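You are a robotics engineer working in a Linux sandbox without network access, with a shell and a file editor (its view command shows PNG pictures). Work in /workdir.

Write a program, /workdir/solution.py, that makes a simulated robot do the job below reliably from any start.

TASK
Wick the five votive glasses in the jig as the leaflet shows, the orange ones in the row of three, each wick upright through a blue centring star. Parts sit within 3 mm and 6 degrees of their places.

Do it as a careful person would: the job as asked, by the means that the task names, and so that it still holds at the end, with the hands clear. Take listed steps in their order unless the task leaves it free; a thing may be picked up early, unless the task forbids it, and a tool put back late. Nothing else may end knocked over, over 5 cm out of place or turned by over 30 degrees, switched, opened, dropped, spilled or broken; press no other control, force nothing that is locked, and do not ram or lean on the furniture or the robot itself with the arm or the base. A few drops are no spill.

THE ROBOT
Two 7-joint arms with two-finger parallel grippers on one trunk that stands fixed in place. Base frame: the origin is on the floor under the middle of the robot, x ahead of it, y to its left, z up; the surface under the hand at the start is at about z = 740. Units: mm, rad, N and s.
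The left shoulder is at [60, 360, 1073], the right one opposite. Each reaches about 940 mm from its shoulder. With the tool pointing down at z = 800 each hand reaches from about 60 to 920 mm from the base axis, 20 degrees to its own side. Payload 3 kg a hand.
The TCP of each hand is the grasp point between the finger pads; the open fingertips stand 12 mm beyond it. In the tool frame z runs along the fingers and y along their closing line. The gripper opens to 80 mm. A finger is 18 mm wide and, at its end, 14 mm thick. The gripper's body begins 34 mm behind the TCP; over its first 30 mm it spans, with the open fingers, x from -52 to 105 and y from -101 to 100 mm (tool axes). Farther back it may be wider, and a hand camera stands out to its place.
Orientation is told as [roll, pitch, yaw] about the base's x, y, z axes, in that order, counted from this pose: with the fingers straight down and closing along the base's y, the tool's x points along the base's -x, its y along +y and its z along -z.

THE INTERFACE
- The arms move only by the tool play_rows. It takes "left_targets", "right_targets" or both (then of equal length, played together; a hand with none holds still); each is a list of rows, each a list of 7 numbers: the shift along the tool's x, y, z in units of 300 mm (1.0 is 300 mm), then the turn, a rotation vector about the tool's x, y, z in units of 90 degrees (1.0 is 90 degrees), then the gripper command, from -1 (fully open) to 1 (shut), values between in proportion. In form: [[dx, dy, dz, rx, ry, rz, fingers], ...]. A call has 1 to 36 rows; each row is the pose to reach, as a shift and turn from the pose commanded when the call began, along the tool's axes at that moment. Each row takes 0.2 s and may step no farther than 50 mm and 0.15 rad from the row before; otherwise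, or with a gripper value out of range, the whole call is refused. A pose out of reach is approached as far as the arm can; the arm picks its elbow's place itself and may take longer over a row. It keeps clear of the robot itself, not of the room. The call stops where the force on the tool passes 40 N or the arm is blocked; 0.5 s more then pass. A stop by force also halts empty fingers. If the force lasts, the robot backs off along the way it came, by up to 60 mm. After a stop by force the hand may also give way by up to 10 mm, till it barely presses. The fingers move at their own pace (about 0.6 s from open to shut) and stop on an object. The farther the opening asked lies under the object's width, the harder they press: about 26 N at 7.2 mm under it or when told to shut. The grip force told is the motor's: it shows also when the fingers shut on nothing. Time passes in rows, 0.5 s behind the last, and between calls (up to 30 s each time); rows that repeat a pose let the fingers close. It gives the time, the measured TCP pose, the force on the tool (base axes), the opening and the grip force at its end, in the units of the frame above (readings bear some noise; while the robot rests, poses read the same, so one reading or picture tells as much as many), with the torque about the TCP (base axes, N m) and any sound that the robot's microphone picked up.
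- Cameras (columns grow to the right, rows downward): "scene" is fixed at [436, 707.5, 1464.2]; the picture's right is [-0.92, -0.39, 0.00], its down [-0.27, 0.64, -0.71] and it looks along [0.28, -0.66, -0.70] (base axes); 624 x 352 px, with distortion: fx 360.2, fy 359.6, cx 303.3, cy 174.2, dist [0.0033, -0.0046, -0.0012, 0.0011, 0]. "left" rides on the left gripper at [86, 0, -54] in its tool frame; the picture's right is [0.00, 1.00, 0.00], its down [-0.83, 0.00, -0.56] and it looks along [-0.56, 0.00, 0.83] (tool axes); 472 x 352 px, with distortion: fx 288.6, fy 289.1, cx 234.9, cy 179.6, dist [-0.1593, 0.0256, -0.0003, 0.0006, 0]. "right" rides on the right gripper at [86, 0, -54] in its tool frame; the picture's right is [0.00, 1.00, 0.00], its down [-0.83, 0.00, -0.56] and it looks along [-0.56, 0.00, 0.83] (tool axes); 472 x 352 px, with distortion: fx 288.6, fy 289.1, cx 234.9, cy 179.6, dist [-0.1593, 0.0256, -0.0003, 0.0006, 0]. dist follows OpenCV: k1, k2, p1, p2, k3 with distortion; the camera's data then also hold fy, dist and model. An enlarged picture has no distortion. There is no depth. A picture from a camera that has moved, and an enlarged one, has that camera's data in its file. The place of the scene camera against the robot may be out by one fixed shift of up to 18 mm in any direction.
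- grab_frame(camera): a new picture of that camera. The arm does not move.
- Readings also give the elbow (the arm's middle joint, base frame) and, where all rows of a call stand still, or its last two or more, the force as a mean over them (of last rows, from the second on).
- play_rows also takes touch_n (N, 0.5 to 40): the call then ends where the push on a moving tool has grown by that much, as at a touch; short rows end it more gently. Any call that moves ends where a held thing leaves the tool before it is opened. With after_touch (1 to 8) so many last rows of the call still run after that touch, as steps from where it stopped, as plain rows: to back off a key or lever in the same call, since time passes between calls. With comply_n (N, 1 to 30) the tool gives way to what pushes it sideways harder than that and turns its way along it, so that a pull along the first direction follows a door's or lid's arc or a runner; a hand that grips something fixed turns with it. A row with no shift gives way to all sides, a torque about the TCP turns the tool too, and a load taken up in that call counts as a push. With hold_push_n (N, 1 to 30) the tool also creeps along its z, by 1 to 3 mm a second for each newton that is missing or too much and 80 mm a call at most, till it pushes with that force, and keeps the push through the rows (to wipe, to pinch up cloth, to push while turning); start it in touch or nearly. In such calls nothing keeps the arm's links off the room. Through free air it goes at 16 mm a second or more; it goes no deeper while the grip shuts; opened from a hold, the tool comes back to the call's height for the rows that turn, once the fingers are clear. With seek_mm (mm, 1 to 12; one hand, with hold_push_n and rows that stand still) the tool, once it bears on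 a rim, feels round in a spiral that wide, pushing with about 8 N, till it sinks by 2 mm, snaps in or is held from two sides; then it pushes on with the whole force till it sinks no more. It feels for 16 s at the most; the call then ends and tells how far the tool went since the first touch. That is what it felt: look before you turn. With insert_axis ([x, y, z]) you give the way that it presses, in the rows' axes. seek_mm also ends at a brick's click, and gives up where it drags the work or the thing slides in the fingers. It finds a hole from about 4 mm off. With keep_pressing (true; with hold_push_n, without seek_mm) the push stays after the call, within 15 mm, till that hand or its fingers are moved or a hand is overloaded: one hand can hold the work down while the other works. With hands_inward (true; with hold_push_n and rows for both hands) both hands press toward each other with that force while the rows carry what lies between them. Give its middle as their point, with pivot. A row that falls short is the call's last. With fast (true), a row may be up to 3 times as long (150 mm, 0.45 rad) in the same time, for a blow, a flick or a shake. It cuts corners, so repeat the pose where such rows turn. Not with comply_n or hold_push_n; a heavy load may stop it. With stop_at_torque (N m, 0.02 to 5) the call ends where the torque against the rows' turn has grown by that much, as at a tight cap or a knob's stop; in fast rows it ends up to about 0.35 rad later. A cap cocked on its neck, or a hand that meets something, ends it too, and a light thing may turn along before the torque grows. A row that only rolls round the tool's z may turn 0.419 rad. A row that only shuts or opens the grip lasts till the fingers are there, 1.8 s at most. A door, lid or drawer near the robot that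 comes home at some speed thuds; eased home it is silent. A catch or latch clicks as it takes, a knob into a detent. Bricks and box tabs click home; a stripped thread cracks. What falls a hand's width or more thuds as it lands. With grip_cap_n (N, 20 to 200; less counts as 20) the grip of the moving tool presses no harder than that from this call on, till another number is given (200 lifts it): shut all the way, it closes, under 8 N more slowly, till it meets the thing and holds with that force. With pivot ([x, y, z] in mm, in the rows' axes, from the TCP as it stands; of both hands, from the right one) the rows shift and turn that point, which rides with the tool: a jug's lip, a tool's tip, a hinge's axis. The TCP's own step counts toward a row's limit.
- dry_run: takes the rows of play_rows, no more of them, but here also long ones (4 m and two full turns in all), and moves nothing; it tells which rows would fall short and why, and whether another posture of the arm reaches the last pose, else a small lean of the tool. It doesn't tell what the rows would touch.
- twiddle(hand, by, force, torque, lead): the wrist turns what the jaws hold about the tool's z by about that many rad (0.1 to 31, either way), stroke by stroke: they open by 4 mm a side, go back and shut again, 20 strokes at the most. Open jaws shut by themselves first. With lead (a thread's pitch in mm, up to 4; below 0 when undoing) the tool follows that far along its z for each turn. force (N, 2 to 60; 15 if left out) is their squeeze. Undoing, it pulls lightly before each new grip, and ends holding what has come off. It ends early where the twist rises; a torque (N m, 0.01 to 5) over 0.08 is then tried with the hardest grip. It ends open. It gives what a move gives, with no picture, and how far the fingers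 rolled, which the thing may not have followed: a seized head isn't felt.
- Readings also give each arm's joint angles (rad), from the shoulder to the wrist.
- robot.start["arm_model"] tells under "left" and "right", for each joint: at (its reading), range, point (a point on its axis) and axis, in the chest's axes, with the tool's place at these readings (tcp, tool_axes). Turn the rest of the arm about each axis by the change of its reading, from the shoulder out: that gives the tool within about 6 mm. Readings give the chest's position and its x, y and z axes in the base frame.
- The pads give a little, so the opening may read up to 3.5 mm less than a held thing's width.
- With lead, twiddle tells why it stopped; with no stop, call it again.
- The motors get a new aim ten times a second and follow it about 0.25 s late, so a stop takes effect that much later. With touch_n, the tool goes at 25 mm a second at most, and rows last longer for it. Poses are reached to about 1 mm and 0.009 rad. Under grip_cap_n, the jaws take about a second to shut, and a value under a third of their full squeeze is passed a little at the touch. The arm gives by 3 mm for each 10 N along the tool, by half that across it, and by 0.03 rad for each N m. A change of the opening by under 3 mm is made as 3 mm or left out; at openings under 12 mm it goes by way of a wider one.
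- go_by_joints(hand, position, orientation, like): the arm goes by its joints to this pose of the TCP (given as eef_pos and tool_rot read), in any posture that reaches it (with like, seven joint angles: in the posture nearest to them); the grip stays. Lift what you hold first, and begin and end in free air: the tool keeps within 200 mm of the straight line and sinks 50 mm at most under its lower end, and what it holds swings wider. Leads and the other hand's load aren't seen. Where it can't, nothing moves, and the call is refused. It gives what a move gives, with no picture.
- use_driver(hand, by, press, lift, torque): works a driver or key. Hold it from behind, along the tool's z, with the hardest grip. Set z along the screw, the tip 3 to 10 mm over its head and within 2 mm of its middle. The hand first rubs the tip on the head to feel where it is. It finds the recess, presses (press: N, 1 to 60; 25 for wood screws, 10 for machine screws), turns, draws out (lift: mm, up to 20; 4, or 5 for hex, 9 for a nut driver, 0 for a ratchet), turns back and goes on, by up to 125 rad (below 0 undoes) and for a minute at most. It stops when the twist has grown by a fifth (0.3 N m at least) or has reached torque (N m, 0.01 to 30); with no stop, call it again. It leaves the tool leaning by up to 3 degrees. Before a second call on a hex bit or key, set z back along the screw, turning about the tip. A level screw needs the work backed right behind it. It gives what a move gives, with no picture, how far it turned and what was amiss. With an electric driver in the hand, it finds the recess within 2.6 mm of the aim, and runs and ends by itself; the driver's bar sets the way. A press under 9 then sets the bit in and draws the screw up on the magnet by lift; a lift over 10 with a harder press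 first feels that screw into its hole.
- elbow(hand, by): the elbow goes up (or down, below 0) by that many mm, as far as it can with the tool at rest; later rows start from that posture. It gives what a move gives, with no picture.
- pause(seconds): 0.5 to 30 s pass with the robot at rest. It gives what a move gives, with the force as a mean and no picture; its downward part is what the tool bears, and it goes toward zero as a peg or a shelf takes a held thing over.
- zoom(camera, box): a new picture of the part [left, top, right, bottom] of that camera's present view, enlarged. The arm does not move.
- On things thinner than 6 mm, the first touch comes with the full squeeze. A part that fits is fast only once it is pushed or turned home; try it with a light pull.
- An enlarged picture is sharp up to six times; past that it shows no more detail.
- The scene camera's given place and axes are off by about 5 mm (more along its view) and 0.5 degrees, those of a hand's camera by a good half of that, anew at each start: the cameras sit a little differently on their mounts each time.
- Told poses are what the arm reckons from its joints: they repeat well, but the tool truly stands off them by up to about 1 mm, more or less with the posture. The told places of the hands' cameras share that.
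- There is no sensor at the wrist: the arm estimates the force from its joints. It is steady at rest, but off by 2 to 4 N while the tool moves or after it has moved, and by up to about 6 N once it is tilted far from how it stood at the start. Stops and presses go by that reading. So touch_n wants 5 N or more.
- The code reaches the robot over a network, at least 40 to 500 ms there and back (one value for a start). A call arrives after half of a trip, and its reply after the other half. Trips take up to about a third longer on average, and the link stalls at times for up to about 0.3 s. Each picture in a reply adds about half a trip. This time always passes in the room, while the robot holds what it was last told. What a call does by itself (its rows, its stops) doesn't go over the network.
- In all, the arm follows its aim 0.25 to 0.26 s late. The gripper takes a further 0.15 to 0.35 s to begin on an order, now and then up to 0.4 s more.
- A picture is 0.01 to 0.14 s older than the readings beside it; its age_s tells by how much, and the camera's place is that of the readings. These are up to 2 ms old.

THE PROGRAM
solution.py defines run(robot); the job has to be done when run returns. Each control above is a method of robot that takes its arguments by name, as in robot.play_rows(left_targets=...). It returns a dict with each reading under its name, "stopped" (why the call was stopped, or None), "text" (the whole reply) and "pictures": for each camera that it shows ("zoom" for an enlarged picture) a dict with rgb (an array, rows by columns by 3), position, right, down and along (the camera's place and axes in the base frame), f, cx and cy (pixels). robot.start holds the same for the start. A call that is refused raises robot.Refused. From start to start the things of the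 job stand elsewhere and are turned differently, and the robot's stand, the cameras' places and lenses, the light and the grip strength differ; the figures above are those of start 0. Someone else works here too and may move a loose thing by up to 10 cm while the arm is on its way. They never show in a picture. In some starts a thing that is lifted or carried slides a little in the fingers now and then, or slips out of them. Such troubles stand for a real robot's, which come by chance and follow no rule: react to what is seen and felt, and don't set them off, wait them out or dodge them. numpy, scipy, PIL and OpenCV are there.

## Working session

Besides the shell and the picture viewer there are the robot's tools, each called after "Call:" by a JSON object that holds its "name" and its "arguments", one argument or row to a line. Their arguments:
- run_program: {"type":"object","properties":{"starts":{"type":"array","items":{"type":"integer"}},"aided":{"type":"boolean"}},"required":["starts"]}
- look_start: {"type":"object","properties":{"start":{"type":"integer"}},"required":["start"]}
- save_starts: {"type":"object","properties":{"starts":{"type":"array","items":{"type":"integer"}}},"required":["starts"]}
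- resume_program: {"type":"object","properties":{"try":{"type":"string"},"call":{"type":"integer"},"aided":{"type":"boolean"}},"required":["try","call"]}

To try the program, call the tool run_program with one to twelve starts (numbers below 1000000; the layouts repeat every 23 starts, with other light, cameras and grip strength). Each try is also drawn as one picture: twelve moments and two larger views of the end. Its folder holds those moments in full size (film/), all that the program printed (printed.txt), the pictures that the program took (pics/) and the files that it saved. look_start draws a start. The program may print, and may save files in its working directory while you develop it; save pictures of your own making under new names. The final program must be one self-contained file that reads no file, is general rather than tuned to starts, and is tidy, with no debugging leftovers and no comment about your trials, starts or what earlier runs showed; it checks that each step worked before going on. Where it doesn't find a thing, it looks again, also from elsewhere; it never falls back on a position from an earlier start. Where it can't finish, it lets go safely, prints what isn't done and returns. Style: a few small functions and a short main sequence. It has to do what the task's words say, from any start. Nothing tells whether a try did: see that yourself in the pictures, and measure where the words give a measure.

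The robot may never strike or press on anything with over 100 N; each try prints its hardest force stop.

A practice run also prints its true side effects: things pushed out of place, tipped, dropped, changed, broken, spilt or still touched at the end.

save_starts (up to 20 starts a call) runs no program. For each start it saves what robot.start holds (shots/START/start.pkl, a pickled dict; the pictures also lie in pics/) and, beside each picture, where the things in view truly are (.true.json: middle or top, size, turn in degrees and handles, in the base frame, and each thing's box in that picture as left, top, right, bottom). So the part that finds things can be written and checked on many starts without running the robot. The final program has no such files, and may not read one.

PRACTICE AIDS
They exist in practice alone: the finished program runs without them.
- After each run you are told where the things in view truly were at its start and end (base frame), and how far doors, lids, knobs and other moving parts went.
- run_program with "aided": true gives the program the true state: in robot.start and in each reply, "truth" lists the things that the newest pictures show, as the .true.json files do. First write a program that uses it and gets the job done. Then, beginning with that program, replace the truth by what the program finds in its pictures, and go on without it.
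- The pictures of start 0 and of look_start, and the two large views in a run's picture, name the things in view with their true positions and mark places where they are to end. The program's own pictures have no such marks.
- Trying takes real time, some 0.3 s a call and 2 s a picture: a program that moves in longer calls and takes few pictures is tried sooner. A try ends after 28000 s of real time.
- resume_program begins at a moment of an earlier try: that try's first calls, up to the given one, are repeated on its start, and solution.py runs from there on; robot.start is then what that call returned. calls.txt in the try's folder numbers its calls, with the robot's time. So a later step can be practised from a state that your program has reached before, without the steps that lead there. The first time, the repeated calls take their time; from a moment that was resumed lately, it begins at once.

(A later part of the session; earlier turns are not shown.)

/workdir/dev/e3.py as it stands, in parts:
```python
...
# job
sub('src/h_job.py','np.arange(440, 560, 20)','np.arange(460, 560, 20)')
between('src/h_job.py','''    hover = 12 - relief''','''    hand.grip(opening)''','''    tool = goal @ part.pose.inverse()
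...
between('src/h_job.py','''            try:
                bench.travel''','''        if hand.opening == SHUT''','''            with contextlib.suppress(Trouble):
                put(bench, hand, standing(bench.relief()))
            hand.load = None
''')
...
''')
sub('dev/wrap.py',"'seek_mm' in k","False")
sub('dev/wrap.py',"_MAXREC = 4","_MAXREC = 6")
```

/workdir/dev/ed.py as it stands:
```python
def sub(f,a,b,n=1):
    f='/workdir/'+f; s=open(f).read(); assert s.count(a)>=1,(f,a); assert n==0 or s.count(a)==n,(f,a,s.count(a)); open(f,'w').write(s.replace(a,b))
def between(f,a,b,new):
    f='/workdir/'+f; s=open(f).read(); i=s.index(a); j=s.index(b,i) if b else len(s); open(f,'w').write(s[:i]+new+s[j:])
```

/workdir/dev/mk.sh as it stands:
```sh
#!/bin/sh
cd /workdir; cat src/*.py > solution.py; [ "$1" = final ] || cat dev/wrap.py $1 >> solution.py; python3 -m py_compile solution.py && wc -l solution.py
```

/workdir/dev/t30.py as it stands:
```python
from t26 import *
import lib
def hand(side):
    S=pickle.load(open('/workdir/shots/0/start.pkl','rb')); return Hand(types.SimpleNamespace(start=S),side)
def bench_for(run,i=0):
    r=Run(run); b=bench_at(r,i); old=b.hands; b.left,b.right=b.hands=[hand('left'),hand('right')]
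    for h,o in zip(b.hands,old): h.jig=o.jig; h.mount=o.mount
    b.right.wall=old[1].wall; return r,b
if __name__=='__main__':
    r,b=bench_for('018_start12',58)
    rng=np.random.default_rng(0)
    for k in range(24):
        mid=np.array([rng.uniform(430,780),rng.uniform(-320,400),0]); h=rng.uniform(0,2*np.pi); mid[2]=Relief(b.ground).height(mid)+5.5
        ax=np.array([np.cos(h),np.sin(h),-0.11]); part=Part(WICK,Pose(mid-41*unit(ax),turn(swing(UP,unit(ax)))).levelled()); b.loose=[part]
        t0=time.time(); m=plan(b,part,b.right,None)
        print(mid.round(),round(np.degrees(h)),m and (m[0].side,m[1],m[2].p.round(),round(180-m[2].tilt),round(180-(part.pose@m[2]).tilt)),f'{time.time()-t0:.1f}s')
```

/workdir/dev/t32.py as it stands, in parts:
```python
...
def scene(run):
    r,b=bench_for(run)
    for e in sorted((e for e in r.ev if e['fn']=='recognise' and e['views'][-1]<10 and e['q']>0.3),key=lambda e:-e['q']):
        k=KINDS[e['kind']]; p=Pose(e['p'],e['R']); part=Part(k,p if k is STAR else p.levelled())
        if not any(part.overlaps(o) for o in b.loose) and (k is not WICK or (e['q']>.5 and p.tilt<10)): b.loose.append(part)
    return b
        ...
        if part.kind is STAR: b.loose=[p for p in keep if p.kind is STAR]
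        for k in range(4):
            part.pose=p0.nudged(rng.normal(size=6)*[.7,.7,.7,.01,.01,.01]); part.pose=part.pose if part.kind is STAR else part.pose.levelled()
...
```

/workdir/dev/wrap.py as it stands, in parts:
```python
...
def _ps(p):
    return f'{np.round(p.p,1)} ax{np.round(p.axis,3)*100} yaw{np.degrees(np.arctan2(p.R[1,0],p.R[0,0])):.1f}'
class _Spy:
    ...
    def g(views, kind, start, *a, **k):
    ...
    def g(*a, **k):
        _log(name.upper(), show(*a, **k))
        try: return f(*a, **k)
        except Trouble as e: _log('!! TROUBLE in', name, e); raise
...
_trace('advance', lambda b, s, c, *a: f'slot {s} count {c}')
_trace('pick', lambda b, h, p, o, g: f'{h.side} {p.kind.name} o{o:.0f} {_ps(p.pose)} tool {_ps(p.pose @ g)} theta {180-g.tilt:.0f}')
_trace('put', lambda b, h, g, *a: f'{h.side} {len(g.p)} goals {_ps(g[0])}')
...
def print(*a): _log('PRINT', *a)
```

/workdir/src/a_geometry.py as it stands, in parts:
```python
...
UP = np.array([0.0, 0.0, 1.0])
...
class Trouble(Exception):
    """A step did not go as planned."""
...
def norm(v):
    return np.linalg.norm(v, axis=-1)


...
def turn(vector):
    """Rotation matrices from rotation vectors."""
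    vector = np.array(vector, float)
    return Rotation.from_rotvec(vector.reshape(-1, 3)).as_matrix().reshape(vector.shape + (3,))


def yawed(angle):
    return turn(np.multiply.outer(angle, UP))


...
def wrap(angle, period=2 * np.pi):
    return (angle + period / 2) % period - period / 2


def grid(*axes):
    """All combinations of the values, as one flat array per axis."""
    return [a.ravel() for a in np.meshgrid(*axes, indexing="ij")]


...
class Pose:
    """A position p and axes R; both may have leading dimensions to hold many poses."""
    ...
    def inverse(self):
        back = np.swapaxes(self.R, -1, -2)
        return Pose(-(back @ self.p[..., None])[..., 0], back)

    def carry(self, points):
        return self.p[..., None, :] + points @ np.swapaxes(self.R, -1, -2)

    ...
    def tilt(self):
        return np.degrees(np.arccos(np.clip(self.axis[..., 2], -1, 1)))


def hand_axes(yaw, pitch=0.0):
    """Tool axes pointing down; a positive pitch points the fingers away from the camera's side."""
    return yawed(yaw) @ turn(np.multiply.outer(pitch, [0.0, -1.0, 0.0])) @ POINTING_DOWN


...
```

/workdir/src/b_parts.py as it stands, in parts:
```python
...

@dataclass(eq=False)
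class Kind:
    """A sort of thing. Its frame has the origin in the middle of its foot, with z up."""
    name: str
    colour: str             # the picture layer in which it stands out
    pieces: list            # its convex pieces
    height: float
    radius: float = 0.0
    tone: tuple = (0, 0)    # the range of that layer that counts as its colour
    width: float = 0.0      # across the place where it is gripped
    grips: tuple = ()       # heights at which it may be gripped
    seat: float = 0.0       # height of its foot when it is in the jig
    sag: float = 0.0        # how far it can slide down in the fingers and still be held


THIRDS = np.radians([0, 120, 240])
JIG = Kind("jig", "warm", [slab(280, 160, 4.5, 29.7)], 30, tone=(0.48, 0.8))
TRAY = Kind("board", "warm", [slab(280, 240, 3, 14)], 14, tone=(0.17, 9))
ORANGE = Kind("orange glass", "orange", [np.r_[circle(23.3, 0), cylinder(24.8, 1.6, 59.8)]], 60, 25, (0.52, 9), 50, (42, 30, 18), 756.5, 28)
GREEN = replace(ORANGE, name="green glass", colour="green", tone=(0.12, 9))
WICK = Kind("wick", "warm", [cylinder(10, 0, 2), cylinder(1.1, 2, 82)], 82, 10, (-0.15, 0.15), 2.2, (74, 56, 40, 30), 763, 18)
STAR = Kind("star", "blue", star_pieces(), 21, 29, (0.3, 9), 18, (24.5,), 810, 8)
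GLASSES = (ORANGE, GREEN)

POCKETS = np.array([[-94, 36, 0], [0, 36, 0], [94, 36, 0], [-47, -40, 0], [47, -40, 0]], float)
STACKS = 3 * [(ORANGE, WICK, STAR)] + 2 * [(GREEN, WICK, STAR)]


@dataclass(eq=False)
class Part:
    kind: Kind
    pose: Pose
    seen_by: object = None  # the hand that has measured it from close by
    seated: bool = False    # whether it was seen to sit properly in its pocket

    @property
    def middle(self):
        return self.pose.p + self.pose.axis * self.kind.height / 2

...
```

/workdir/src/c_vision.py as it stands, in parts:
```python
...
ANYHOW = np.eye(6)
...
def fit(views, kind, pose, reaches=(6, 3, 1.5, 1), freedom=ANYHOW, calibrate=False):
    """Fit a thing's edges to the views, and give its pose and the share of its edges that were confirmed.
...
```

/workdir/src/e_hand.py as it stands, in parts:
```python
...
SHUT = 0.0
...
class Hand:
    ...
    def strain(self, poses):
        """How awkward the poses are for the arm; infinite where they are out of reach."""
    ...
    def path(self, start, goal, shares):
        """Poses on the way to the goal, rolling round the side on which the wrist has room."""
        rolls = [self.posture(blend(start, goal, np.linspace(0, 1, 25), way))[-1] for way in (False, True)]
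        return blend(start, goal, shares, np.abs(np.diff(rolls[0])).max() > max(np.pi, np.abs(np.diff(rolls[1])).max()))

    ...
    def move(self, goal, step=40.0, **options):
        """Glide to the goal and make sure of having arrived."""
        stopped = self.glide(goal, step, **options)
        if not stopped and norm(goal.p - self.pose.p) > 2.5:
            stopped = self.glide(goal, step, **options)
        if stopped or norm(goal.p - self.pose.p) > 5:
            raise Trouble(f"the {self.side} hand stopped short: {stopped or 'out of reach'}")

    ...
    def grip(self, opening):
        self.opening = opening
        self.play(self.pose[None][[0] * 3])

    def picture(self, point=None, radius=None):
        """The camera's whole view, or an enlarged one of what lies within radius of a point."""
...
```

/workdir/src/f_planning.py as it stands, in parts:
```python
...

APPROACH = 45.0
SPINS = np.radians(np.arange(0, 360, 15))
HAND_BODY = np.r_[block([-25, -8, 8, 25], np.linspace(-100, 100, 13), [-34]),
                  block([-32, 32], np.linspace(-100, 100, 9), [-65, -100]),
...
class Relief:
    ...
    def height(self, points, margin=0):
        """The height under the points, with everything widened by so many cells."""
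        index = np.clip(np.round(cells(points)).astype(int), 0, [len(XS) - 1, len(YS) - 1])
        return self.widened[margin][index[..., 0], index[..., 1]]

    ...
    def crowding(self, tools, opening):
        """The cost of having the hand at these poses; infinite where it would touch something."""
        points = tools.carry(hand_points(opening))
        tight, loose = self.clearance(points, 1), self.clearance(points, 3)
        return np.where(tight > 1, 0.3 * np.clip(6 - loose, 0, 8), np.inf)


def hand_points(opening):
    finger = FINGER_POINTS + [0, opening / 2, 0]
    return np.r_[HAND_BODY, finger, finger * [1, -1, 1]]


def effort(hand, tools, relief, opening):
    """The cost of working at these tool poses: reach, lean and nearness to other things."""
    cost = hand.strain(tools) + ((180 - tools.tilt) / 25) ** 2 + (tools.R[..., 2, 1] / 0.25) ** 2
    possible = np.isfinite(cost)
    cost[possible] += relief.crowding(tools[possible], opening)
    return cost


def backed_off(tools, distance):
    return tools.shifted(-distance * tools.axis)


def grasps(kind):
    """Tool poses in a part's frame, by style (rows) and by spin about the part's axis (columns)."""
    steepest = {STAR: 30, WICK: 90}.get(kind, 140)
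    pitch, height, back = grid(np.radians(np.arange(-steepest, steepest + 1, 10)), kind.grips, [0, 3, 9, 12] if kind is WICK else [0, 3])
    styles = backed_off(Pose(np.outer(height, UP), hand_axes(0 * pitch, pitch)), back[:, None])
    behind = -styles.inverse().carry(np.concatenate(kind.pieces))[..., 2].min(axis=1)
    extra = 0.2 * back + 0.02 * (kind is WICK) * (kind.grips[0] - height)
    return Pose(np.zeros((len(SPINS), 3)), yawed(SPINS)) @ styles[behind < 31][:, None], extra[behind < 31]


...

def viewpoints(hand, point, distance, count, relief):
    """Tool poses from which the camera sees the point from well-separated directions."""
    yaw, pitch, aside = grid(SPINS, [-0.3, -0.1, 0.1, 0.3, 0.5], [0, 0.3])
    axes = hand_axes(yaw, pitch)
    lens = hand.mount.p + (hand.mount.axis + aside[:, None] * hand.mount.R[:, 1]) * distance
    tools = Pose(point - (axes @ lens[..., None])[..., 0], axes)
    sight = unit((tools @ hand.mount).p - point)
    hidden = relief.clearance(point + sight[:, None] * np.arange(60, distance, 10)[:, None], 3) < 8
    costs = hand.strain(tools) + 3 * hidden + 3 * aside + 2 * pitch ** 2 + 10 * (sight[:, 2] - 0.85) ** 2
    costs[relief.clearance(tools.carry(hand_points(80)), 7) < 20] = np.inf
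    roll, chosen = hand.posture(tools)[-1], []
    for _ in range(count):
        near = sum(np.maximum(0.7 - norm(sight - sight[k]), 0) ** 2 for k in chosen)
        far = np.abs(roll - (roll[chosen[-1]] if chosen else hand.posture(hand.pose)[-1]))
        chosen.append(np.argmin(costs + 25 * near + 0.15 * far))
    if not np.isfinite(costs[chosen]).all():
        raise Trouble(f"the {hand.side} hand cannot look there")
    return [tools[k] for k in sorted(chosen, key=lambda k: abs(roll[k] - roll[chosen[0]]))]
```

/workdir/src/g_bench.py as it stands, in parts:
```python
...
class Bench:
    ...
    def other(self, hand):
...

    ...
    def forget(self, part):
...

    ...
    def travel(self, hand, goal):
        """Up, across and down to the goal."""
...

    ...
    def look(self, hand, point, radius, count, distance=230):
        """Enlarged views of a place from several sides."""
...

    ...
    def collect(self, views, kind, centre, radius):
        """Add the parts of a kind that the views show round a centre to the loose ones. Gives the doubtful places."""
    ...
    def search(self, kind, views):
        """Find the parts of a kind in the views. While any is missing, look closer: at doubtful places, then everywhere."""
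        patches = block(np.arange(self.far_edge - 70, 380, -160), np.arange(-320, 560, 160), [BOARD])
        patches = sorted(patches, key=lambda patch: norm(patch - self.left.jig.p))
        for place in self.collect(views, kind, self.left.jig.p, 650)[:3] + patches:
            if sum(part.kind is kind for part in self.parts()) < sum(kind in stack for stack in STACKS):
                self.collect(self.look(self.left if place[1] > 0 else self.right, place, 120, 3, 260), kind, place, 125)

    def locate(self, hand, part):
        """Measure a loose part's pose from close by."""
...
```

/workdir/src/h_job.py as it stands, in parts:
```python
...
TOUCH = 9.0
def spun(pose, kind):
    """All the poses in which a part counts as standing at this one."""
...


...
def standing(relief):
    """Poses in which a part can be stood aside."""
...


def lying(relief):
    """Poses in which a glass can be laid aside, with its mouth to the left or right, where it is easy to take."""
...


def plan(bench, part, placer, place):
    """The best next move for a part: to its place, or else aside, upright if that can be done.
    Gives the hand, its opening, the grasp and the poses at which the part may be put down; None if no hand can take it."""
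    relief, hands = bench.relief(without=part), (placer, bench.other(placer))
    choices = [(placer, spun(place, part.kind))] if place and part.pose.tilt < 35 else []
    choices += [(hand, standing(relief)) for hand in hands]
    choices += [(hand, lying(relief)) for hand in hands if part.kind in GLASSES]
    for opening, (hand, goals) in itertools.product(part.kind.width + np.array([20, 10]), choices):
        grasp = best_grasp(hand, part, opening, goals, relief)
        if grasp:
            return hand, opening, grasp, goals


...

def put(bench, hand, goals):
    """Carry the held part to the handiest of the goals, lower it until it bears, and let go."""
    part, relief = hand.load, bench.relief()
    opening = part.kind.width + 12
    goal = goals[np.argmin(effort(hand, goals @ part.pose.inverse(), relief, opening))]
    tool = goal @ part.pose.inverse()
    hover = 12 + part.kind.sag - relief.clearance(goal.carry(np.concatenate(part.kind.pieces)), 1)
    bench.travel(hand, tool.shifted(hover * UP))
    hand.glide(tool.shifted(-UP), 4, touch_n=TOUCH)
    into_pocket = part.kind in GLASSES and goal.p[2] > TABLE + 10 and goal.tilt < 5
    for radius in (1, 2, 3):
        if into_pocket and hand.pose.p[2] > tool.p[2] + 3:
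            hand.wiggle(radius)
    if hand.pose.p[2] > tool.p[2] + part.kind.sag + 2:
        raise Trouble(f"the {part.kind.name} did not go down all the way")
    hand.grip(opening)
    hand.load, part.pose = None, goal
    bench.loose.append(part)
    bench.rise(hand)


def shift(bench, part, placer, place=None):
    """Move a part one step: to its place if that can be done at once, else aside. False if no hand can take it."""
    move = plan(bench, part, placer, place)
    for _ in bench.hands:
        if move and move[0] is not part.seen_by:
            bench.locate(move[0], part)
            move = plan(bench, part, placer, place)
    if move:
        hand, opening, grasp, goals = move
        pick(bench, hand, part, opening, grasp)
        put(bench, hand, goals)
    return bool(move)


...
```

View /tmp/a.png

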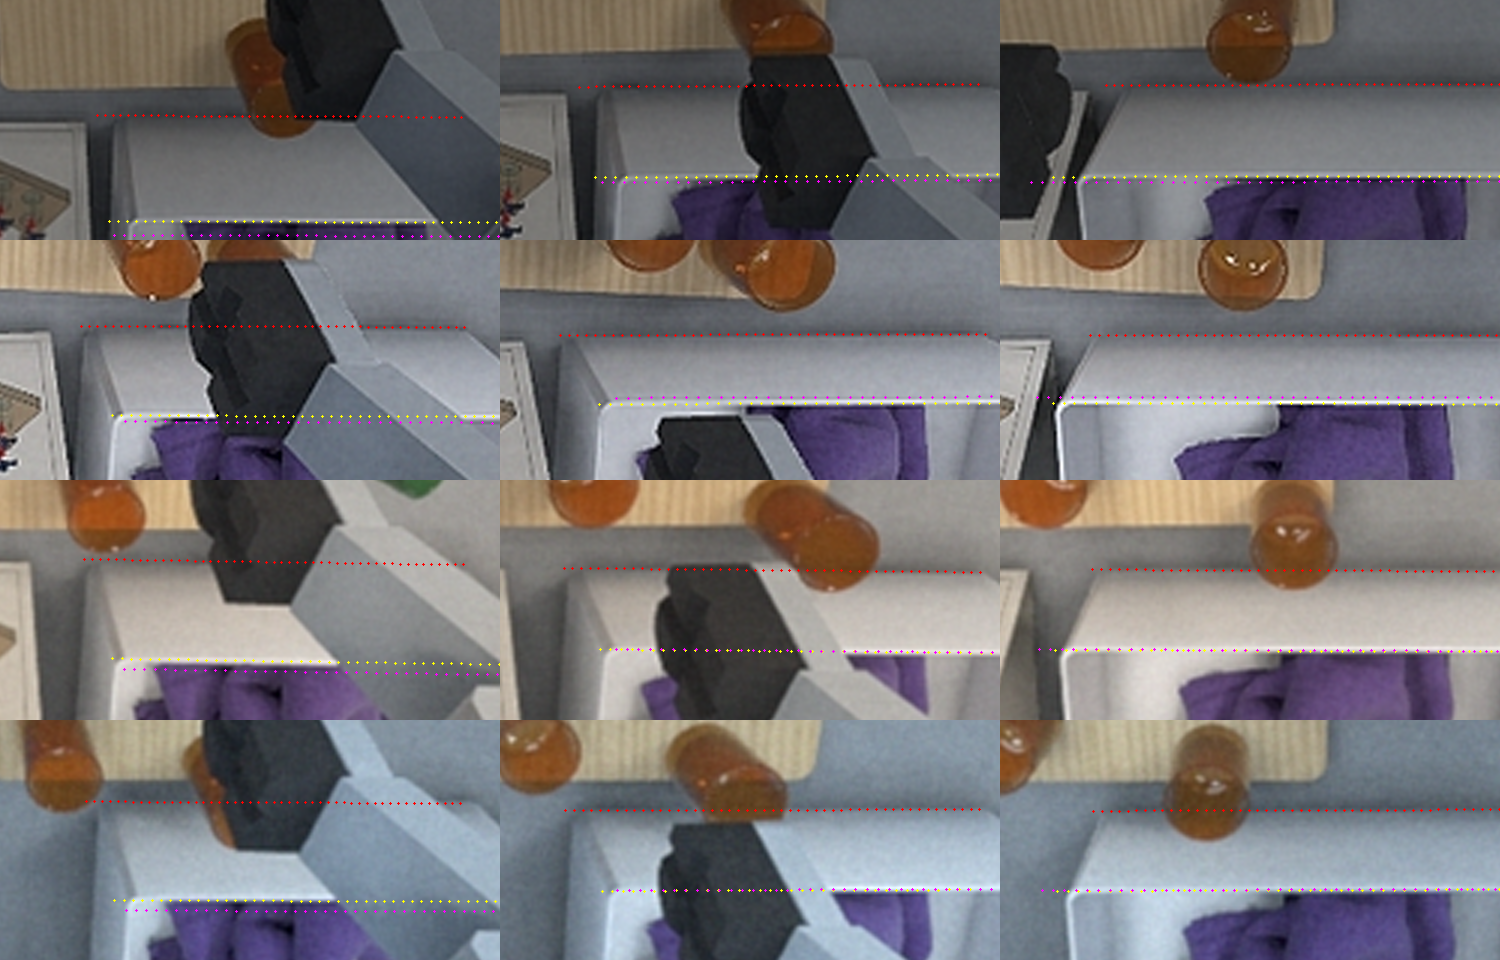

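```bash
cd /workdir/dev; sed -i 's/tub = 115 \* ((behind > 12) \& (y > boards\[1\].p\[1\] - 70))/tub = 95 * ((behind > 25) \& (y > boards[1].p[1] - 55))/' ../src/g_bench.py; cat > /tmp/v.py <<'E'
import sys; sys.path.insert(0,'/workdir/dev')
from t32 import *
b=scene('019_start0'); part=[p for p in b.loose if norm(p.middle-[852,193,776])<10][0]; print(part.pose.p,part.pose.axis)
relief=b.relief(without=part)
options,extra=grasps(part.kind); tools=part.pose@options
for h in b.hands:
  for opening in (70,60):
    st=h.strain(tools); cr=relief.crowding(tools,opening); ap=effort(h,backed_off(tools,APPROACH),relief,opening)
    ok=np.isfinite(st+cr); print(h.side,opening,np.isfinite(st).sum(),np.isfinite(cr).sum(),ok.sum(),np.isfinite(st+cr+ap).sum())
    if opening==60:
      pts=tools.carry(hand_points(opening)); cl=pts[...,2]-relief.height(pts,1); m=np.where(np.isfinite(st),cl.min(-1),-999)
      for i in np.argsort(-m,axis=None)[:8]:
        i=np.unravel_index(i,m.shape); print('  ',i[1],options[i].p.round(),round(180-options[i].tilt),tools[i].axis,round(m[i],1),hand_points(opening)[cl[i].argmin()],pts[i][cl[i].argmin()].round(),round(st[i],1),ap[i].round(1))
E
python3 /tmp/v.py
```

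```text
[851.59 217.49 759.3 ] [ 0.01 -0.83  0.56]
left 70 229 15 0 0
left 60 229 17 0 0
   1 [-3. -1. 31.] 70 [ 0.25 -0.22 -0.94] -3.5 [  32. -100.  -65.] [736. 222. 811.] 0.8 1.6
   13 [-3. -1. 31.] 70 [ 0.25 -0.22 -0.94] -3.5 [-32. 100. -65.] [736. 222. 811.] 2.1 2.9
   1 [-3. -1. 44.] 60 [ 0.23 -0.05 -0.97] -4.3 [ -9. -44.  12.] [813. 166. 765.] 1.1 1.5
   1 [-3. -1. 43.] 70 [ 0.25 -0.22 -0.94] -4.8 [  0. -44.  12.] [812. 174. 765.] 0.8 1.6
   13 [-3. -1. 43.] 70 [ 0.25 -0.22 -0.94] -4.8 [ 0. 44. 12.] [812. 174. 765.] 2.3 3.0
   1 [-2. -1. 44.] 50 [ 0.2   0.12 -0.97] -5.8 [ -9. -44.  12.] [813. 168. 764.] 1.6 2.1
   1 [-3. -1. 43.] 80 [ 0.26 -0.38 -0.89] -5.9 [  32. -100.  -65.] [736. 222. 808.] 0.7 2.2
   13 [-3. -1. 43.] 80 [ 0.26 -0.38 -0.89] -5.9 [-32. 100. -65.] [736. 222. 808.] 1.2 2.6
right 70 0 15 0 0
right 60 0 17 0 0
   0 [ 0.  0. 18.] 140 [ 0.   -0.27  0.96] -999.0 [  50.    0. -280.] [851. 231. 486.] inf inf
   1 [ 0.  0. 18.] 140 [-0.16 -0.29  0.94] -999.0 [ -15.45   47.55 -280.  ] [940. 306. 519.] inf inf
   2 [ 0.  0. 18.] 140 [-0.32 -0.33  0.89] -999.0 [  40.45   29.39 -280.  ] [982. 267. 525.] inf inf
   3 [ 0.  0. 18.] 140 [-0.45 -0.39  0.81] -999.0 [  40.45   29.39 -280.  ] [1020.  290.  557.] inf inf
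   4 [ 0.  0. 18.] 140 [-0.55 -0.46  0.7 ] -999.0 [  50.    0. -280.] [1039.  296.  577.] inf inf
   5 [ 0.  0. 18.] 140 [-0.61 -0.55  0.57] -999.0 [  50.    0. -280.] [1061.  326.  620.] inf inf
   6 [ 0.  0. 18.] 140 [-0.63 -0.65  0.43] -999.0 [  40.45  -29.39 -280.  ] [1060.  346.  639.] inf inf
   7 [ 0.  0. 18.] 140 [-0.61 -0.74  0.29] -999.0 [  15.45  -47.55 -280.  ] [1047.  377.  658.] inf inf
```

```bash
cd /workdir/dev; cat > /tmp/e.py <<'E'
import sys; sys.path.insert(0,'/workdir/dev')
from ed import *
between('src/f_planning.py','def grasps(','def viewpoints(','''def grasps(kind, width):
    """Tool poses in a part's frame, by style (rows) and by spin about the part's axis (columns), and the styles' costs.
    The fingers close across the part, or on its two ends if width is its height."""
    if width == kind.height:
        quarter_turns = turn([[0, 0, np.pi / 2], [0, 0, -np.pi / 2]])
        styles = Pose(np.array([[-16, 0, width / 2]] * 2), hand_axes(0.0, np.pi / 2) @ quarter_turns)
        costs = np.zeros(2)
    else:
        steepest, shallowest = {STAR: (30, 3), WICK: (90, 12)}.get(kind, (140, 6))
        pitch, height, back = grid(np.radians(np.arange(-steepest, steepest + 1, 10)), kind.grips, np.arange(0, shallowest + 1, 3))
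        styles = backed_off(Pose(np.outer(height, UP), hand_axes(0 * pitch, pitch)), back[:, None])
        fits_in = styles.inverse().carry(np.concatenate(kind.pieces))[..., 2].min(axis=1) > -31
        styles, costs = styles[fits_in], (0.2 * back + 0.02 * (kind is WICK) * (kind.height - height))[fits_in]
    return Pose(np.zeros((len(SPINS), 3)), yawed(SPINS)) @ styles[:, None], costs


def best_grasp(hand, part, width, opening, goals, relief):
    """The cheapest grasp with which the hand can take the part and put it at one of the goals; None if there is none."""
    options, extra = grasps(part.kind, width)
    tools = part.pose @ options
    costs = effort(hand, tools, relief, opening) + extra[:, None]
    costs += 0.3 * effort(hand, backed_off(tools, APPROACH), relief, opening)
    if part.kind is not STAR:
        costs[costs > costs.min(axis=1, keepdims=True)] = np.inf
    best = (np.inf, None)
    for index in zip(*np.unravel_index(np.argsort(costs, axis=None), costs.shape)):
        if costs[index] >= best[0]:
            break
        cost = costs[index] + np.min(effort(hand, goals @ options[index], relief, width + RELEASE))
        best = min(best, (cost, options[index]), key=lambda b: b[0])
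    return best[1]


''')
sub('src/f_planning.py','APPROACH = 45.0\n','APPROACH = 45.0\nRELEASE = 12.0\n')
between('src/h_job.py','def plan(','def put(','''@dataclass
class Move:
    """How a hand is to take a part, and the poses at which it may put it down."""
    hand: Hand
    width: float
    opening: float
    grasp: Pose
    goals: Pose


def plan(bench, part, placer, place):
    """The best next move for a part: to its place, or else aside, upright if that can be done; None if no hand can take it."""
    kind, relief, hands = part.kind, bench.relief(without=part), (placer, bench.other(placer))
    choices = [(placer, spun(place, kind))] if place and part.pose.tilt < 35 else []
    choices += [(hand, standing(relief)) for hand in hands]
    choices += [(hand, lying(relief)) for hand in hands if kind in GLASSES]
    spans = [(kind.width, 20), (kind.width, 10)] + [(kind.height, 14)] * (kind in GLASSES)
    for (width, slack), (hand, goals) in itertools.product(spans, choices):
        grasp = best_grasp(hand, part, width, width + slack, goals, relief)
        if grasp:
            return Move(hand, width, width + slack, grasp, goals)


def pick(bench, part, move):
    hand, kind, tool = move.hand, part.kind, part.pose @ move.grasp
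    hand.opening = move.opening
    bench.travel(hand, backed_off(tool, APPROACH))
    if fit([hand.picture(part.middle, 62)], kind, part.pose, (3, 1.5), ANYHOW[:2])[1] < 0.3:
        raise Trouble(f"the {kind.name} has been moved")
    hand.move(tool, touch_n=TOUCH)
    hand.grip(SHUT)
    if not max(move.width - 5.5, 0.75) < hand.width < move.width + 2.5:
        raise Trouble(f"the fingers missed the {kind.name}")
    bench.forget(part)
    hand.load = Part(kind, move.grasp.inverse())


''')
sub('src/h_job.py','    opening = part.kind.width + 12\n','    opening = hand.width + RELEASE\n')
sub('src/h_job.py','''        if move and move[0] is not part.seen_by:
            bench.locate(move[0], part)''','''        if move and move.hand is not part.seen_by:
            bench.locate(move.hand, part)''')
sub('src/h_job.py','''        hand, opening, grasp, goals = move
        pick(bench, hand, part, opening, grasp)
        put(bench, hand, goals)''','''        pick(bench, part, move)
        put(bench, move.hand, move.goals)''')
sub('dev/wrap.py',"lambda b, h, p, o, g: f'{h.side} {p.kind.name} o{o:.0f} {_ps(p.pose)} tool {_ps(p.pose @ g)} theta {180-g.tilt:.0f}'","lambda b, p, m: f'{m.hand.side} {p.kind.name} {m.width:.0f}/{m.opening:.0f} {_ps(p.pose)} tool {_ps(p.pose @ m.grasp)} theta {180-m.grasp.tilt:.0f}'")
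sub('dev/t32.py','''f'{m[0].side[0]}{m[1]-part.kind.width:.0f}{"L" if m[3].tilt[0]>45 else "S"}/{180-(part.pose@m[2]).tilt:.0f}\'''','''f'{m.hand.side[0]}{m.opening-part.kind.width:.0f}{"L" if m.goals.tilt[0]>45 else "S"}/{180-(part.pose@m.grasp).tilt:.0f}\'''')
sub('dev/t32.py',"        for k in range(4):","        else: b.loose=[p for p in keep if p.kind not in GLASSES or p is part or p.kind is GREEN]\n        for k in range(4):")
E
python3 /tmp/e.py; python3 t32.py
```

```text
start0 orange glass [852. 193. 776.] 56 ['l20L/28', 'l20L/28', 'l20L/28', 'l20L/28']
start27 orange glass [750. 224. 765.] 92 ['l24L/1', 'l24L/1', 'l24L/2', 'l24L/0']
start8 green glass [447. 347. 765.] 92 ['l20L/9', 'l20L/18', 'l20L/8', 'l20L/9']
start15 orange glass [744. 220. 765.] 90 ['l24L/1', 'l24L/0', 'l24L/1', 'l24L/0']
```

```bash
cd /workdir/dev; cat > /tmp/e.py <<'E'
import sys; sys.path.insert(0,'/workdir/dev')
from ed import *
sub('src/g_bench.py','''                self.collect(self.look(self.left if place[1] > 0 else self.right, place, 120, 3, 260), kind, place, 125)
''','''                with contextlib.suppress(Trouble):
                    self.collect(self.look(self.left if place[1] > 0 else self.right, place, 120, 3, 260), kind, place, 125)
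''')
E
python3 /tmp/e.py; cd ..; dev/mk.sh
```

```text
1203 solution.py
```

Call:
{"name": "run_program", "arguments": {
  "starts": [23,50,38,55,17,18,19],
  "aided": true
}}

```text
start 23: the program ran to its end; ended at 2081 s after 1012 calls; force stops 0; side effects: none; picture: runs/020_start23/film.png
truly, at the start (base frame, mm): wicking jig middle [704.0, 87.0, 755.0], turned -178.0 degrees; votive glass middle [852.0, 193.0, 777.0], turned 133.0 degrees; votive wick middle [858.0, -133.0, 792.0], turned 90.0 degrees; wick centring star middle [759.0, -95.0, 758.0], turned 26.0 degrees; votive glass middle [852.0, 423.0, 784.0], turned -162.0 degrees; votive wick middle [858.0, -179.0, 792.0], turned 90.0 degrees; wick centring star middle [773.0, -225.0, 765.0], turned -90.0 degrees; votive glass middle [741.0, 241.0, 784.0], turned 93.0 degrees; votive wick middle [858.0, -225.0, 792.0], turned 90.0 degrees; wick centring star middle [704.0, -248.0, 764.0], turned 105.0 degrees; votive glass middle [729.0, 397.0, 784.0], turned 180.0 degrees; votive wick middle [858.0, -271.0, 792.0], turned 90.0 degrees; wick centring star middle [678.0, -142.0, 764.0], turned 126.0 degrees; votive glass middle [543.0, 387.0, 765.0], turned 87.0 degrees; votive wick middle [858.0, -317.0, 792.0], turned 90.0 degrees; wick centring star middle [590.0, -122.0, 750.0], turned -1.0 degrees
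truly, at the end (base frame, mm): wicking jig middle [704.0, 87.0, 755.0], turned -178.0 degrees; votive glass middle [800.0, 53.0, 786.0], turned 129.0 degrees; votive wick middle [799.0, 54.0, 803.0], turned -84.0 degrees; wick centring star middle [754.0, 131.0, 820.0], turned -58.0 degrees; votive glass middle [611.0, 49.0, 786.0], turned 95.0 degrees; votive wick middle [655.0, 126.0, 803.0], turned 151.0 degrees; wick centring star middle [615.0, 52.0, 820.0], turned -55.0 degrees; votive glass middle [705.0, 51.0, 786.0], turned 61.0 degrees; votive wick middle [749.0, 128.0, 803.0], turned 89.0 degrees; wick centring star middle [700.0, 53.0, 820.0], turned 64.0 degrees; votive glass middle [656.0, 125.0, 786.0], turned 149.0 degrees; votive wick middle [704.0, 51.0, 803.0], turned 139.0 degrees; wick centring star middle [804.0, 56.0, 820.0], turned -58.0 degrees; votive glass middle [750.0, 128.0, 786.0], turned 2.0 degrees; votive wick middle [610.0, 49.0, 803.0], turned 157.0 degrees; wick centring star middle [541.0, 12.0, 751.0], turned -90.0 degrees

start 50: the program ran to its end; ended at 1127 s after 652 calls; force stops 0; side effects: none; picture: runs/020_start50/film.png
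truly, at the start (base frame, mm): wicking jig middle [628.0, 115.0, 755.0], turned -90.0 degrees; votive glass middle [732.0, 397.0, 784.0], turned -88.0 degrees; votive wick middle [758.0, -83.0, 792.0], turned 90.0 degrees; wick centring star middle [809.0, -141.0, 755.0], turned -170.0 degrees; votive glass middle [755.0, 475.0, 784.0], turned -13.0 degrees; votive wick middle [758.0, -129.0, 792.0], turned 90.0 degrees; wick centring star middle [663.0, -92.0, 764.0], turned 114.0 degrees; votive glass middle [751.0, 225.0, 765.0], turned 179.0 degrees; votive wick middle [758.0, -175.0, 792.0], turned 90.0 degrees; wick centring star middle [701.0, -230.0, 765.0], turned 117.0 degrees; votive glass middle [628.0, 528.0, 784.0], turned -153.0 degrees; votive wick middle [758.0, -221.0, 792.0], turned 90.0 degrees; wick centring star middle [584.0, -135.0, 764.0], turned -90.0 degrees; votive glass middle [513.0, 381.0, 784.0], turned 44.0 degrees; votive wick middle [758.0, -267.0, 792.0], turned 90.0 degrees; wick centring star middle [570.0, -255.0, 764.0], turned -76.0 degrees
truly, at the end (base frame, mm): wicking jig middle [628.0, 115.0, 755.0], turned -90.0 degrees; votive glass middle [664.0, 115.0, 786.0], turned -179.0 degrees; votive wick middle [588.0, 69.0, 803.0], turned 114.0 degrees; wick centring star middle [594.0, 68.0, 820.0], turned -91.0 degrees; votive glass middle [664.0, 21.0, 786.0], turned -83.0 degrees; votive wick middle [665.0, 209.0, 803.0], turned 73.0 degrees; wick centring star middle [661.0, 17.0, 820.0], turned 151.0 degrees; votive glass middle [664.0, 209.0, 786.0], turned 52.0 degrees; votive wick middle [664.0, 21.0, 803.0], turned 103.0 degrees; wick centring star middle [585.0, 158.0, 820.0], turned 151.0 degrees; votive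 glass middle [589.0, 68.0, 786.0], turned 160.0 degrees; votive wick middle [588.0, 162.0, 803.0], turned 124.0 degrees; wick centring star middle [661.0, 120.0, 820.0], turned 30.0 degrees; votive glass middle [588.0, 162.0, 786.0], turned -6.0 degrees; votive wick middle [664.0, 116.0, 803.0], turned 96.0 degrees; wick centring star middle [663.0, 214.0, 820.0], turned 30.0 degrees

start 38: the program ran to its end; ended at 1090 s after 636 calls; force stops 0; side effects: none; picture: runs/020_start38/film.png
truly, at the start (base frame, mm): wicking jig middle [628.0, 115.0, 755.0], turned -90.0 degrees; votive glass middle [744.0, 221.0, 765.0], turned -1.0 degrees; votive wick middle [758.0, -83.0, 792.0], turned 90.0 degrees; wick centring star middle [625.0, -64.0, 760.0], turned -178.0 degrees; votive glass middle [699.0, 500.0, 784.0], turned 107.0 degrees; votive wick middle [758.0, -129.0, 792.0], turned 90.0 degrees; wick centring star middle [674.0, -175.0, 765.0], turned -90.0 degrees; votive glass middle [681.0, 335.0, 784.0], turned -21.0 degrees; votive wick middle [758.0, -175.0, 792.0], turned 90.0 degrees; wick centring star middle [674.0, -250.0, 764.0], turned -90.0 degrees; votive glass middle [760.0, 390.0, 784.0], turned -178.0 degrees; votive wick middle [758.0, -221.0, 792.0], turned 90.0 degrees; wick centring star middle [584.0, -135.0, 764.0], turned -90.0 degrees; votive glass middle [532.0, 381.0, 784.0], turned 152.0 degrees; votive wick middle [758.0, -267.0, 792.0], turned 90.0 degrees; wick centring star middle [584.0, -215.0, 764.0], turned -90.0 degrees
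truly, at the end (base frame, mm): wicking jig middle [628.0, 115.0, 755.0], turned -90.0 degrees; votive glass middle [664.0, 209.0, 786.0], turned -126.0 degrees; votive wick middle [664.0, 116.0, 803.0], turned 85.0 degrees; wick centring star middle [594.0, 68.0, 820.0], turned -90.0 degrees; votive glass middle [665.0, 21.0, 786.0], turned 72.0 degrees; votive wick middle [588.0, 163.0, 803.0], turned 120.0 degrees; wick centring star middle [671.0, 22.0, 820.0], turned -90.0 degrees; votive glass middle [664.0, 116.0, 786.0], turned -38.0 degrees; votive wick middle [664.0, 21.0, 803.0], turned 97.0 degrees; wick centring star middle [593.0, 163.0, 820.0], turned -90.0 degrees; votive glass middle [588.0, 69.0, 786.0], turned -116.0 degrees; votive wick middle [663.0, 209.0, 803.0], turned 63.0 degrees; wick centring star middle [662.0, 121.0, 820.0], turned 30.0 degrees; votive glass middle [588.0, 163.0, 786.0], turned 111.0 degrees; votive wick middle [588.0, 68.0, 803.0], turned 113.0 degrees; napkin middle [658.0, -418.0, 756.0], its own corners [[635.0, -461.0, 740.0], [580.0, -407.0, 743.0], [618.0, -302.0, 769.0], [755.0, -481.0, 741.0]], 34% lying open

start 55: the program ran to its end; ended at 1124 s after 647 calls; force stops 0; side effects: none; picture: runs/020_start55/film.png
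truly, at the start (base frame, mm): wicking jig middle [628.0, 15.0, 755.0], turned -90.0 degrees; votive glass middle [775.0, 236.0, 784.0], turned -177.0 degrees; votive wick middle [758.0, -183.0, 792.0], turned 90.0 degrees; wick centring star middle [698.0, -241.0, 764.0], turned -60.0 degrees; votive glass middle [702.0, 403.0, 784.0], turned -111.0 degrees; votive wick middle [758.0, -229.0, 792.0], turned 90.0 degrees; wick centring star middle [810.0, -311.0, 755.0], turned -159.0 degrees; votive glass middle [676.0, 216.0, 784.0], turned 52.0 degrees; votive wick middle [758.0, -275.0, 792.0], turned 90.0 degrees; wick centring star middle [687.0, -327.0, 764.0], turned 50.0 degrees; votive glass middle [705.0, 327.0, 784.0], turned 101.0 degrees; votive wick middle [758.0, -321.0, 792.0], turned 90.0 degrees; wick centring star middle [563.0, -296.0, 764.0], turned 81.0 degrees; votive glass middle [569.0, 263.0, 784.0], turned 23.0 degrees; votive wick middle [758.0, -367.0, 792.0], turned 90.0 degrees; wick centring star middle [467.0, -174.0, 750.0], turned 20.0 degrees
truly, at the end (base frame, mm): wicking jig middle [628.0, 15.0, 755.0], turned -90.0 degrees; votive glass middle [664.0, -79.0, 786.0], turned 134.0 degrees; votive wick middle [665.0, 110.0, 803.0], turned 81.0 degrees; wick centring star middle [669.0, -79.0, 820.0], turned -91.0 degrees; votive glass middle [665.0, 15.0, 786.0], turned -138.0 degrees; votive wick middle [665.0, 15.0, 803.0], turned 110.0 degrees; wick centring star middle [594.0, -31.0, 820.0], turned -90.0 degrees; votive glass middle [665.0, 109.0, 786.0], turned 31.0 degrees; votive wick middle [664.0, -78.0, 803.0], turned 109.0 degrees; wick centring star middle [585.0, 66.0, 820.0], turned 30.0 degrees; votive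 glass middle [589.0, -32.0, 786.0], turned 55.0 degrees; votive wick middle [589.0, -31.0, 803.0], turned 121.0 degrees; wick centring star middle [662.0, 11.0, 820.0], turned 150.0 degrees; votive glass middle [588.0, 62.0, 786.0], turned 2.0 degrees; votive wick middle [589.0, 62.0, 803.0], turned 144.0 degrees; wick centring star middle [662.0, 104.0, 820.0], turned 150.0 degrees

start 17: the program ran to its end; ended at 1090 s after 597 calls; force stops 0; side effects: none; picture: runs/020_start17/film.png
truly, at the start (base frame, mm): wicking jig middle [622.0, 106.0, 755.0], turned 0.0 degrees; votive glass middle [633.0, 449.0, 784.0], turned -131.0 degrees; votive wick middle [758.0, -83.0, 792.0], turned 90.0 degrees; wick centring star middle [673.0, -100.0, 764.0], turned -90.0 degrees; votive glass middle [734.0, 470.0, 784.0], turned 83.0 degrees; votive wick middle [758.0, -129.0, 792.0], turned 90.0 degrees; wick centring star middle [674.0, -175.0, 765.0], turned -90.0 degrees; votive glass middle [757.0, 340.0, 784.0], turned -134.0 degrees; votive wick middle [758.0, -175.0, 792.0], turned 90.0 degrees; wick centring star middle [681.0, -251.0, 764.0], turned 99.0 degrees; votive glass middle [643.0, 549.0, 777.0], turned -31.0 degrees; votive wick middle [758.0, -221.0, 792.0], turned 90.0 degrees; wick centring star middle [577.0, -114.0, 764.0], turned -59.0 degrees; votive glass middle [537.0, 307.0, 784.0], turned -22.0 degrees; votive wick middle [758.0, -267.0, 792.0], turned 90.0 degrees; wick centring star middle [596.0, -248.0, 764.0], turned -86.0 degrees
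truly, at the end (base frame, mm): wicking jig middle [622.0, 106.0, 755.0], turned 0.0 degrees; votive glass middle [528.0, 142.0, 786.0], turned -151.0 degrees; votive wick middle [716.0, 143.0, 803.0], turned 71.0 degrees; wick centring star middle [721.0, 140.0, 820.0], turned -120.0 degrees; votive glass middle [622.0, 143.0, 786.0], turned 45.0 degrees; votive wick middle [669.0, 66.0, 803.0], turned 97.0 degrees; wick centring star middle [580.0, 64.0, 820.0], turned -121.0 degrees; votive glass middle [716.0, 142.0, 786.0], turned 169.0 degrees; votive wick middle [528.0, 142.0, 803.0], turned 115.0 degrees; wick centring star middle [665.0, 64.0, 820.0], turned 120.0 degrees; votive glass middle [669.0, 66.0, 786.0], turned -19.0 degrees; votive wick middle [622.0, 144.0, 803.0], turned 114.0 degrees; wick centring star middle [528.0, 149.0, 820.0], turned 1.0 degrees; votive glass middle [575.0, 67.0, 786.0], turned -73.0 degrees; votive wick middle [575.0, 67.0, 803.0], turned 131.0 degrees; wick centring star middle [617.0, 141.0, 820.0], turned 120.0 degrees

start 18: the program ran to its end; ended at 1141 s after 648 calls; force stops 0; side effects: none; picture: runs/020_start18/film.png
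truly, at the start (base frame, mm): wicking jig middle [726.0, 116.0, 755.0], turned -77.0 degrees; votive glass middle [819.0, 384.0, 784.0], turned -96.0 degrees; votive wick middle [808.0, -83.0, 792.0], turned 90.0 degrees; wick centring star middle [734.0, -86.0, 764.0], turned -52.0 degrees; votive glass middle [699.0, 376.0, 784.0], turned -104.0 degrees; votive wick middle [808.0, -129.0, 792.0], turned 90.0 degrees; wick centring star middle [723.0, -175.0, 765.0], turned -90.0 degrees; votive glass middle [803.0, 548.0, 777.0], turned 73.0 degrees; votive wick middle [808.0, -175.0, 792.0], turned 90.0 degrees; wick centring star middle [724.0, -250.0, 764.0], turned -90.0 degrees; votive glass middle [682.0, 546.0, 777.0], turned 170.0 degrees; votive wick middle [808.0, -221.0, 792.0], turned 90.0 degrees; wick centring star middle [617.0, -90.0, 764.0], turned -140.0 degrees; votive glass middle [614.0, 431.0, 784.0], turned -90.0 degrees; votive wick middle [808.0, -267.0, 792.0], turned 90.0 degrees; wick centring star middle [634.0, -215.0, 764.0], turned -90.0 degrees
truly, at the end (base frame, mm): wicking jig middle [726.0, 116.0, 755.0], turned -77.0 degrees; votive glass middle [761.0, 124.0, 786.0], turned -156.0 degrees; votive wick middle [781.0, 32.0, 803.0], turned 73.0 degrees; wick centring star middle [703.0, 63.0, 820.0], turned -80.0 degrees; votive glass middle [741.0, 216.0, 786.0], turned -118.0 degrees; votive wick middle [761.0, 124.0, 803.0], turned 94.0 degrees; wick centring star middle [676.0, 148.0, 820.0], turned 166.0 degrees; votive glass middle [781.0, 32.0, 786.0], turned 27.0 degrees; votive wick middle [742.0, 216.0, 803.0], turned -149.0 degrees; wick centring star middle [779.0, 27.0, 820.0], turned 163.0 degrees; votive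 glass middle [697.0, 62.0, 786.0], turned 154.0 degrees; votive wick middle [697.0, 62.0, 803.0], turned 110.0 degrees; wick centring star middle [747.0, 217.0, 820.0], turned -76.0 degrees; votive glass middle [677.0, 153.0, 786.0], turned -129.0 degrees; votive wick middle [677.0, 153.0, 803.0], turned 82.0 degrees; wick centring star middle [759.0, 118.0, 820.0], turned 162.0 degrees

start 19: the program ran to its end; ended at 1160 s after 584 calls; force stops 0; side effects: none; picture: runs/020_start19/film.png
truly, at the start (base frame, mm): wicking jig middle [678.0, 115.0, 755.0], turned -90.0 degrees; votive glass middle [818.0, 435.0, 784.0], turned 46.0 degrees; votive wick middle [805.0, -76.0, 792.0], turned 92.0 degrees; wick centring star middle [721.0, -95.0, 764.0], turned -88.0 degrees; votive glass middle [792.0, 542.0, 777.0], turned 124.0 degrees; votive wick middle [806.0, -122.0, 792.0], turned 92.0 degrees; wick centring star middle [723.0, -170.0, 764.0], turned -88.0 degrees; votive glass middle [697.0, 410.0, 784.0], turned 93.0 degrees; votive wick middle [807.0, -168.0, 792.0], turned 92.0 degrees; wick centring star middle [725.0, -245.0, 764.0], turned -88.0 degrees; votive glass middle [655.0, 513.0, 784.0], turned -48.0 degrees; votive wick middle [808.0, -214.0, 792.0], turned 92.0 degrees; wick centring star middle [550.0, -47.0, 750.0], turned -92.0 degrees; votive glass middle [566.0, 374.0, 784.0], turned -129.0 degrees; votive wick middle [810.0, -260.0, 792.0], turned 92.0 degrees; wick centring star middle [640.0, -147.0, 764.0], turned -112.0 degrees
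truly, at the end (base frame, mm): wicking jig middle [678.0, 115.0, 755.0], turned -90.0 degrees; votive glass middle [715.0, 115.0, 786.0], turned -3.0 degrees; votive wick middle [715.0, 208.0, 803.0], turned 66.0 degrees; wick centring star middle [644.0, 162.0, 820.0], turned -90.0 degrees; votive glass middle [715.0, 21.0, 786.0], turned 111.0 degrees; votive wick middle [714.0, 115.0, 803.0], turned 94.0 degrees; wick centring star middle [644.0, 69.0, 820.0], turned -90.0 degrees; votive glass middle [715.0, 209.0, 786.0], turned 67.0 degrees; votive wick middle [639.0, 69.0, 803.0], turned 141.0 degrees; wick centring star middle [721.0, 21.0, 820.0], turned -90.0 degrees; votive glass middle [639.0, 68.0, 786.0], turned -112.0 degrees; votive wick middle [639.0, 162.0, 803.0], turned 94.0 degrees; wick centring star middle [721.0, 209.0, 820.0], turned -90.0 degrees; votive glass middle [639.0, 162.0, 786.0], turned -155.0 degrees; votive wick middle [715.0, 22.0, 803.0], turned 103.0 degrees; wick centring star middle [711.0, 111.0, 820.0], turned 150.0 degrees
```

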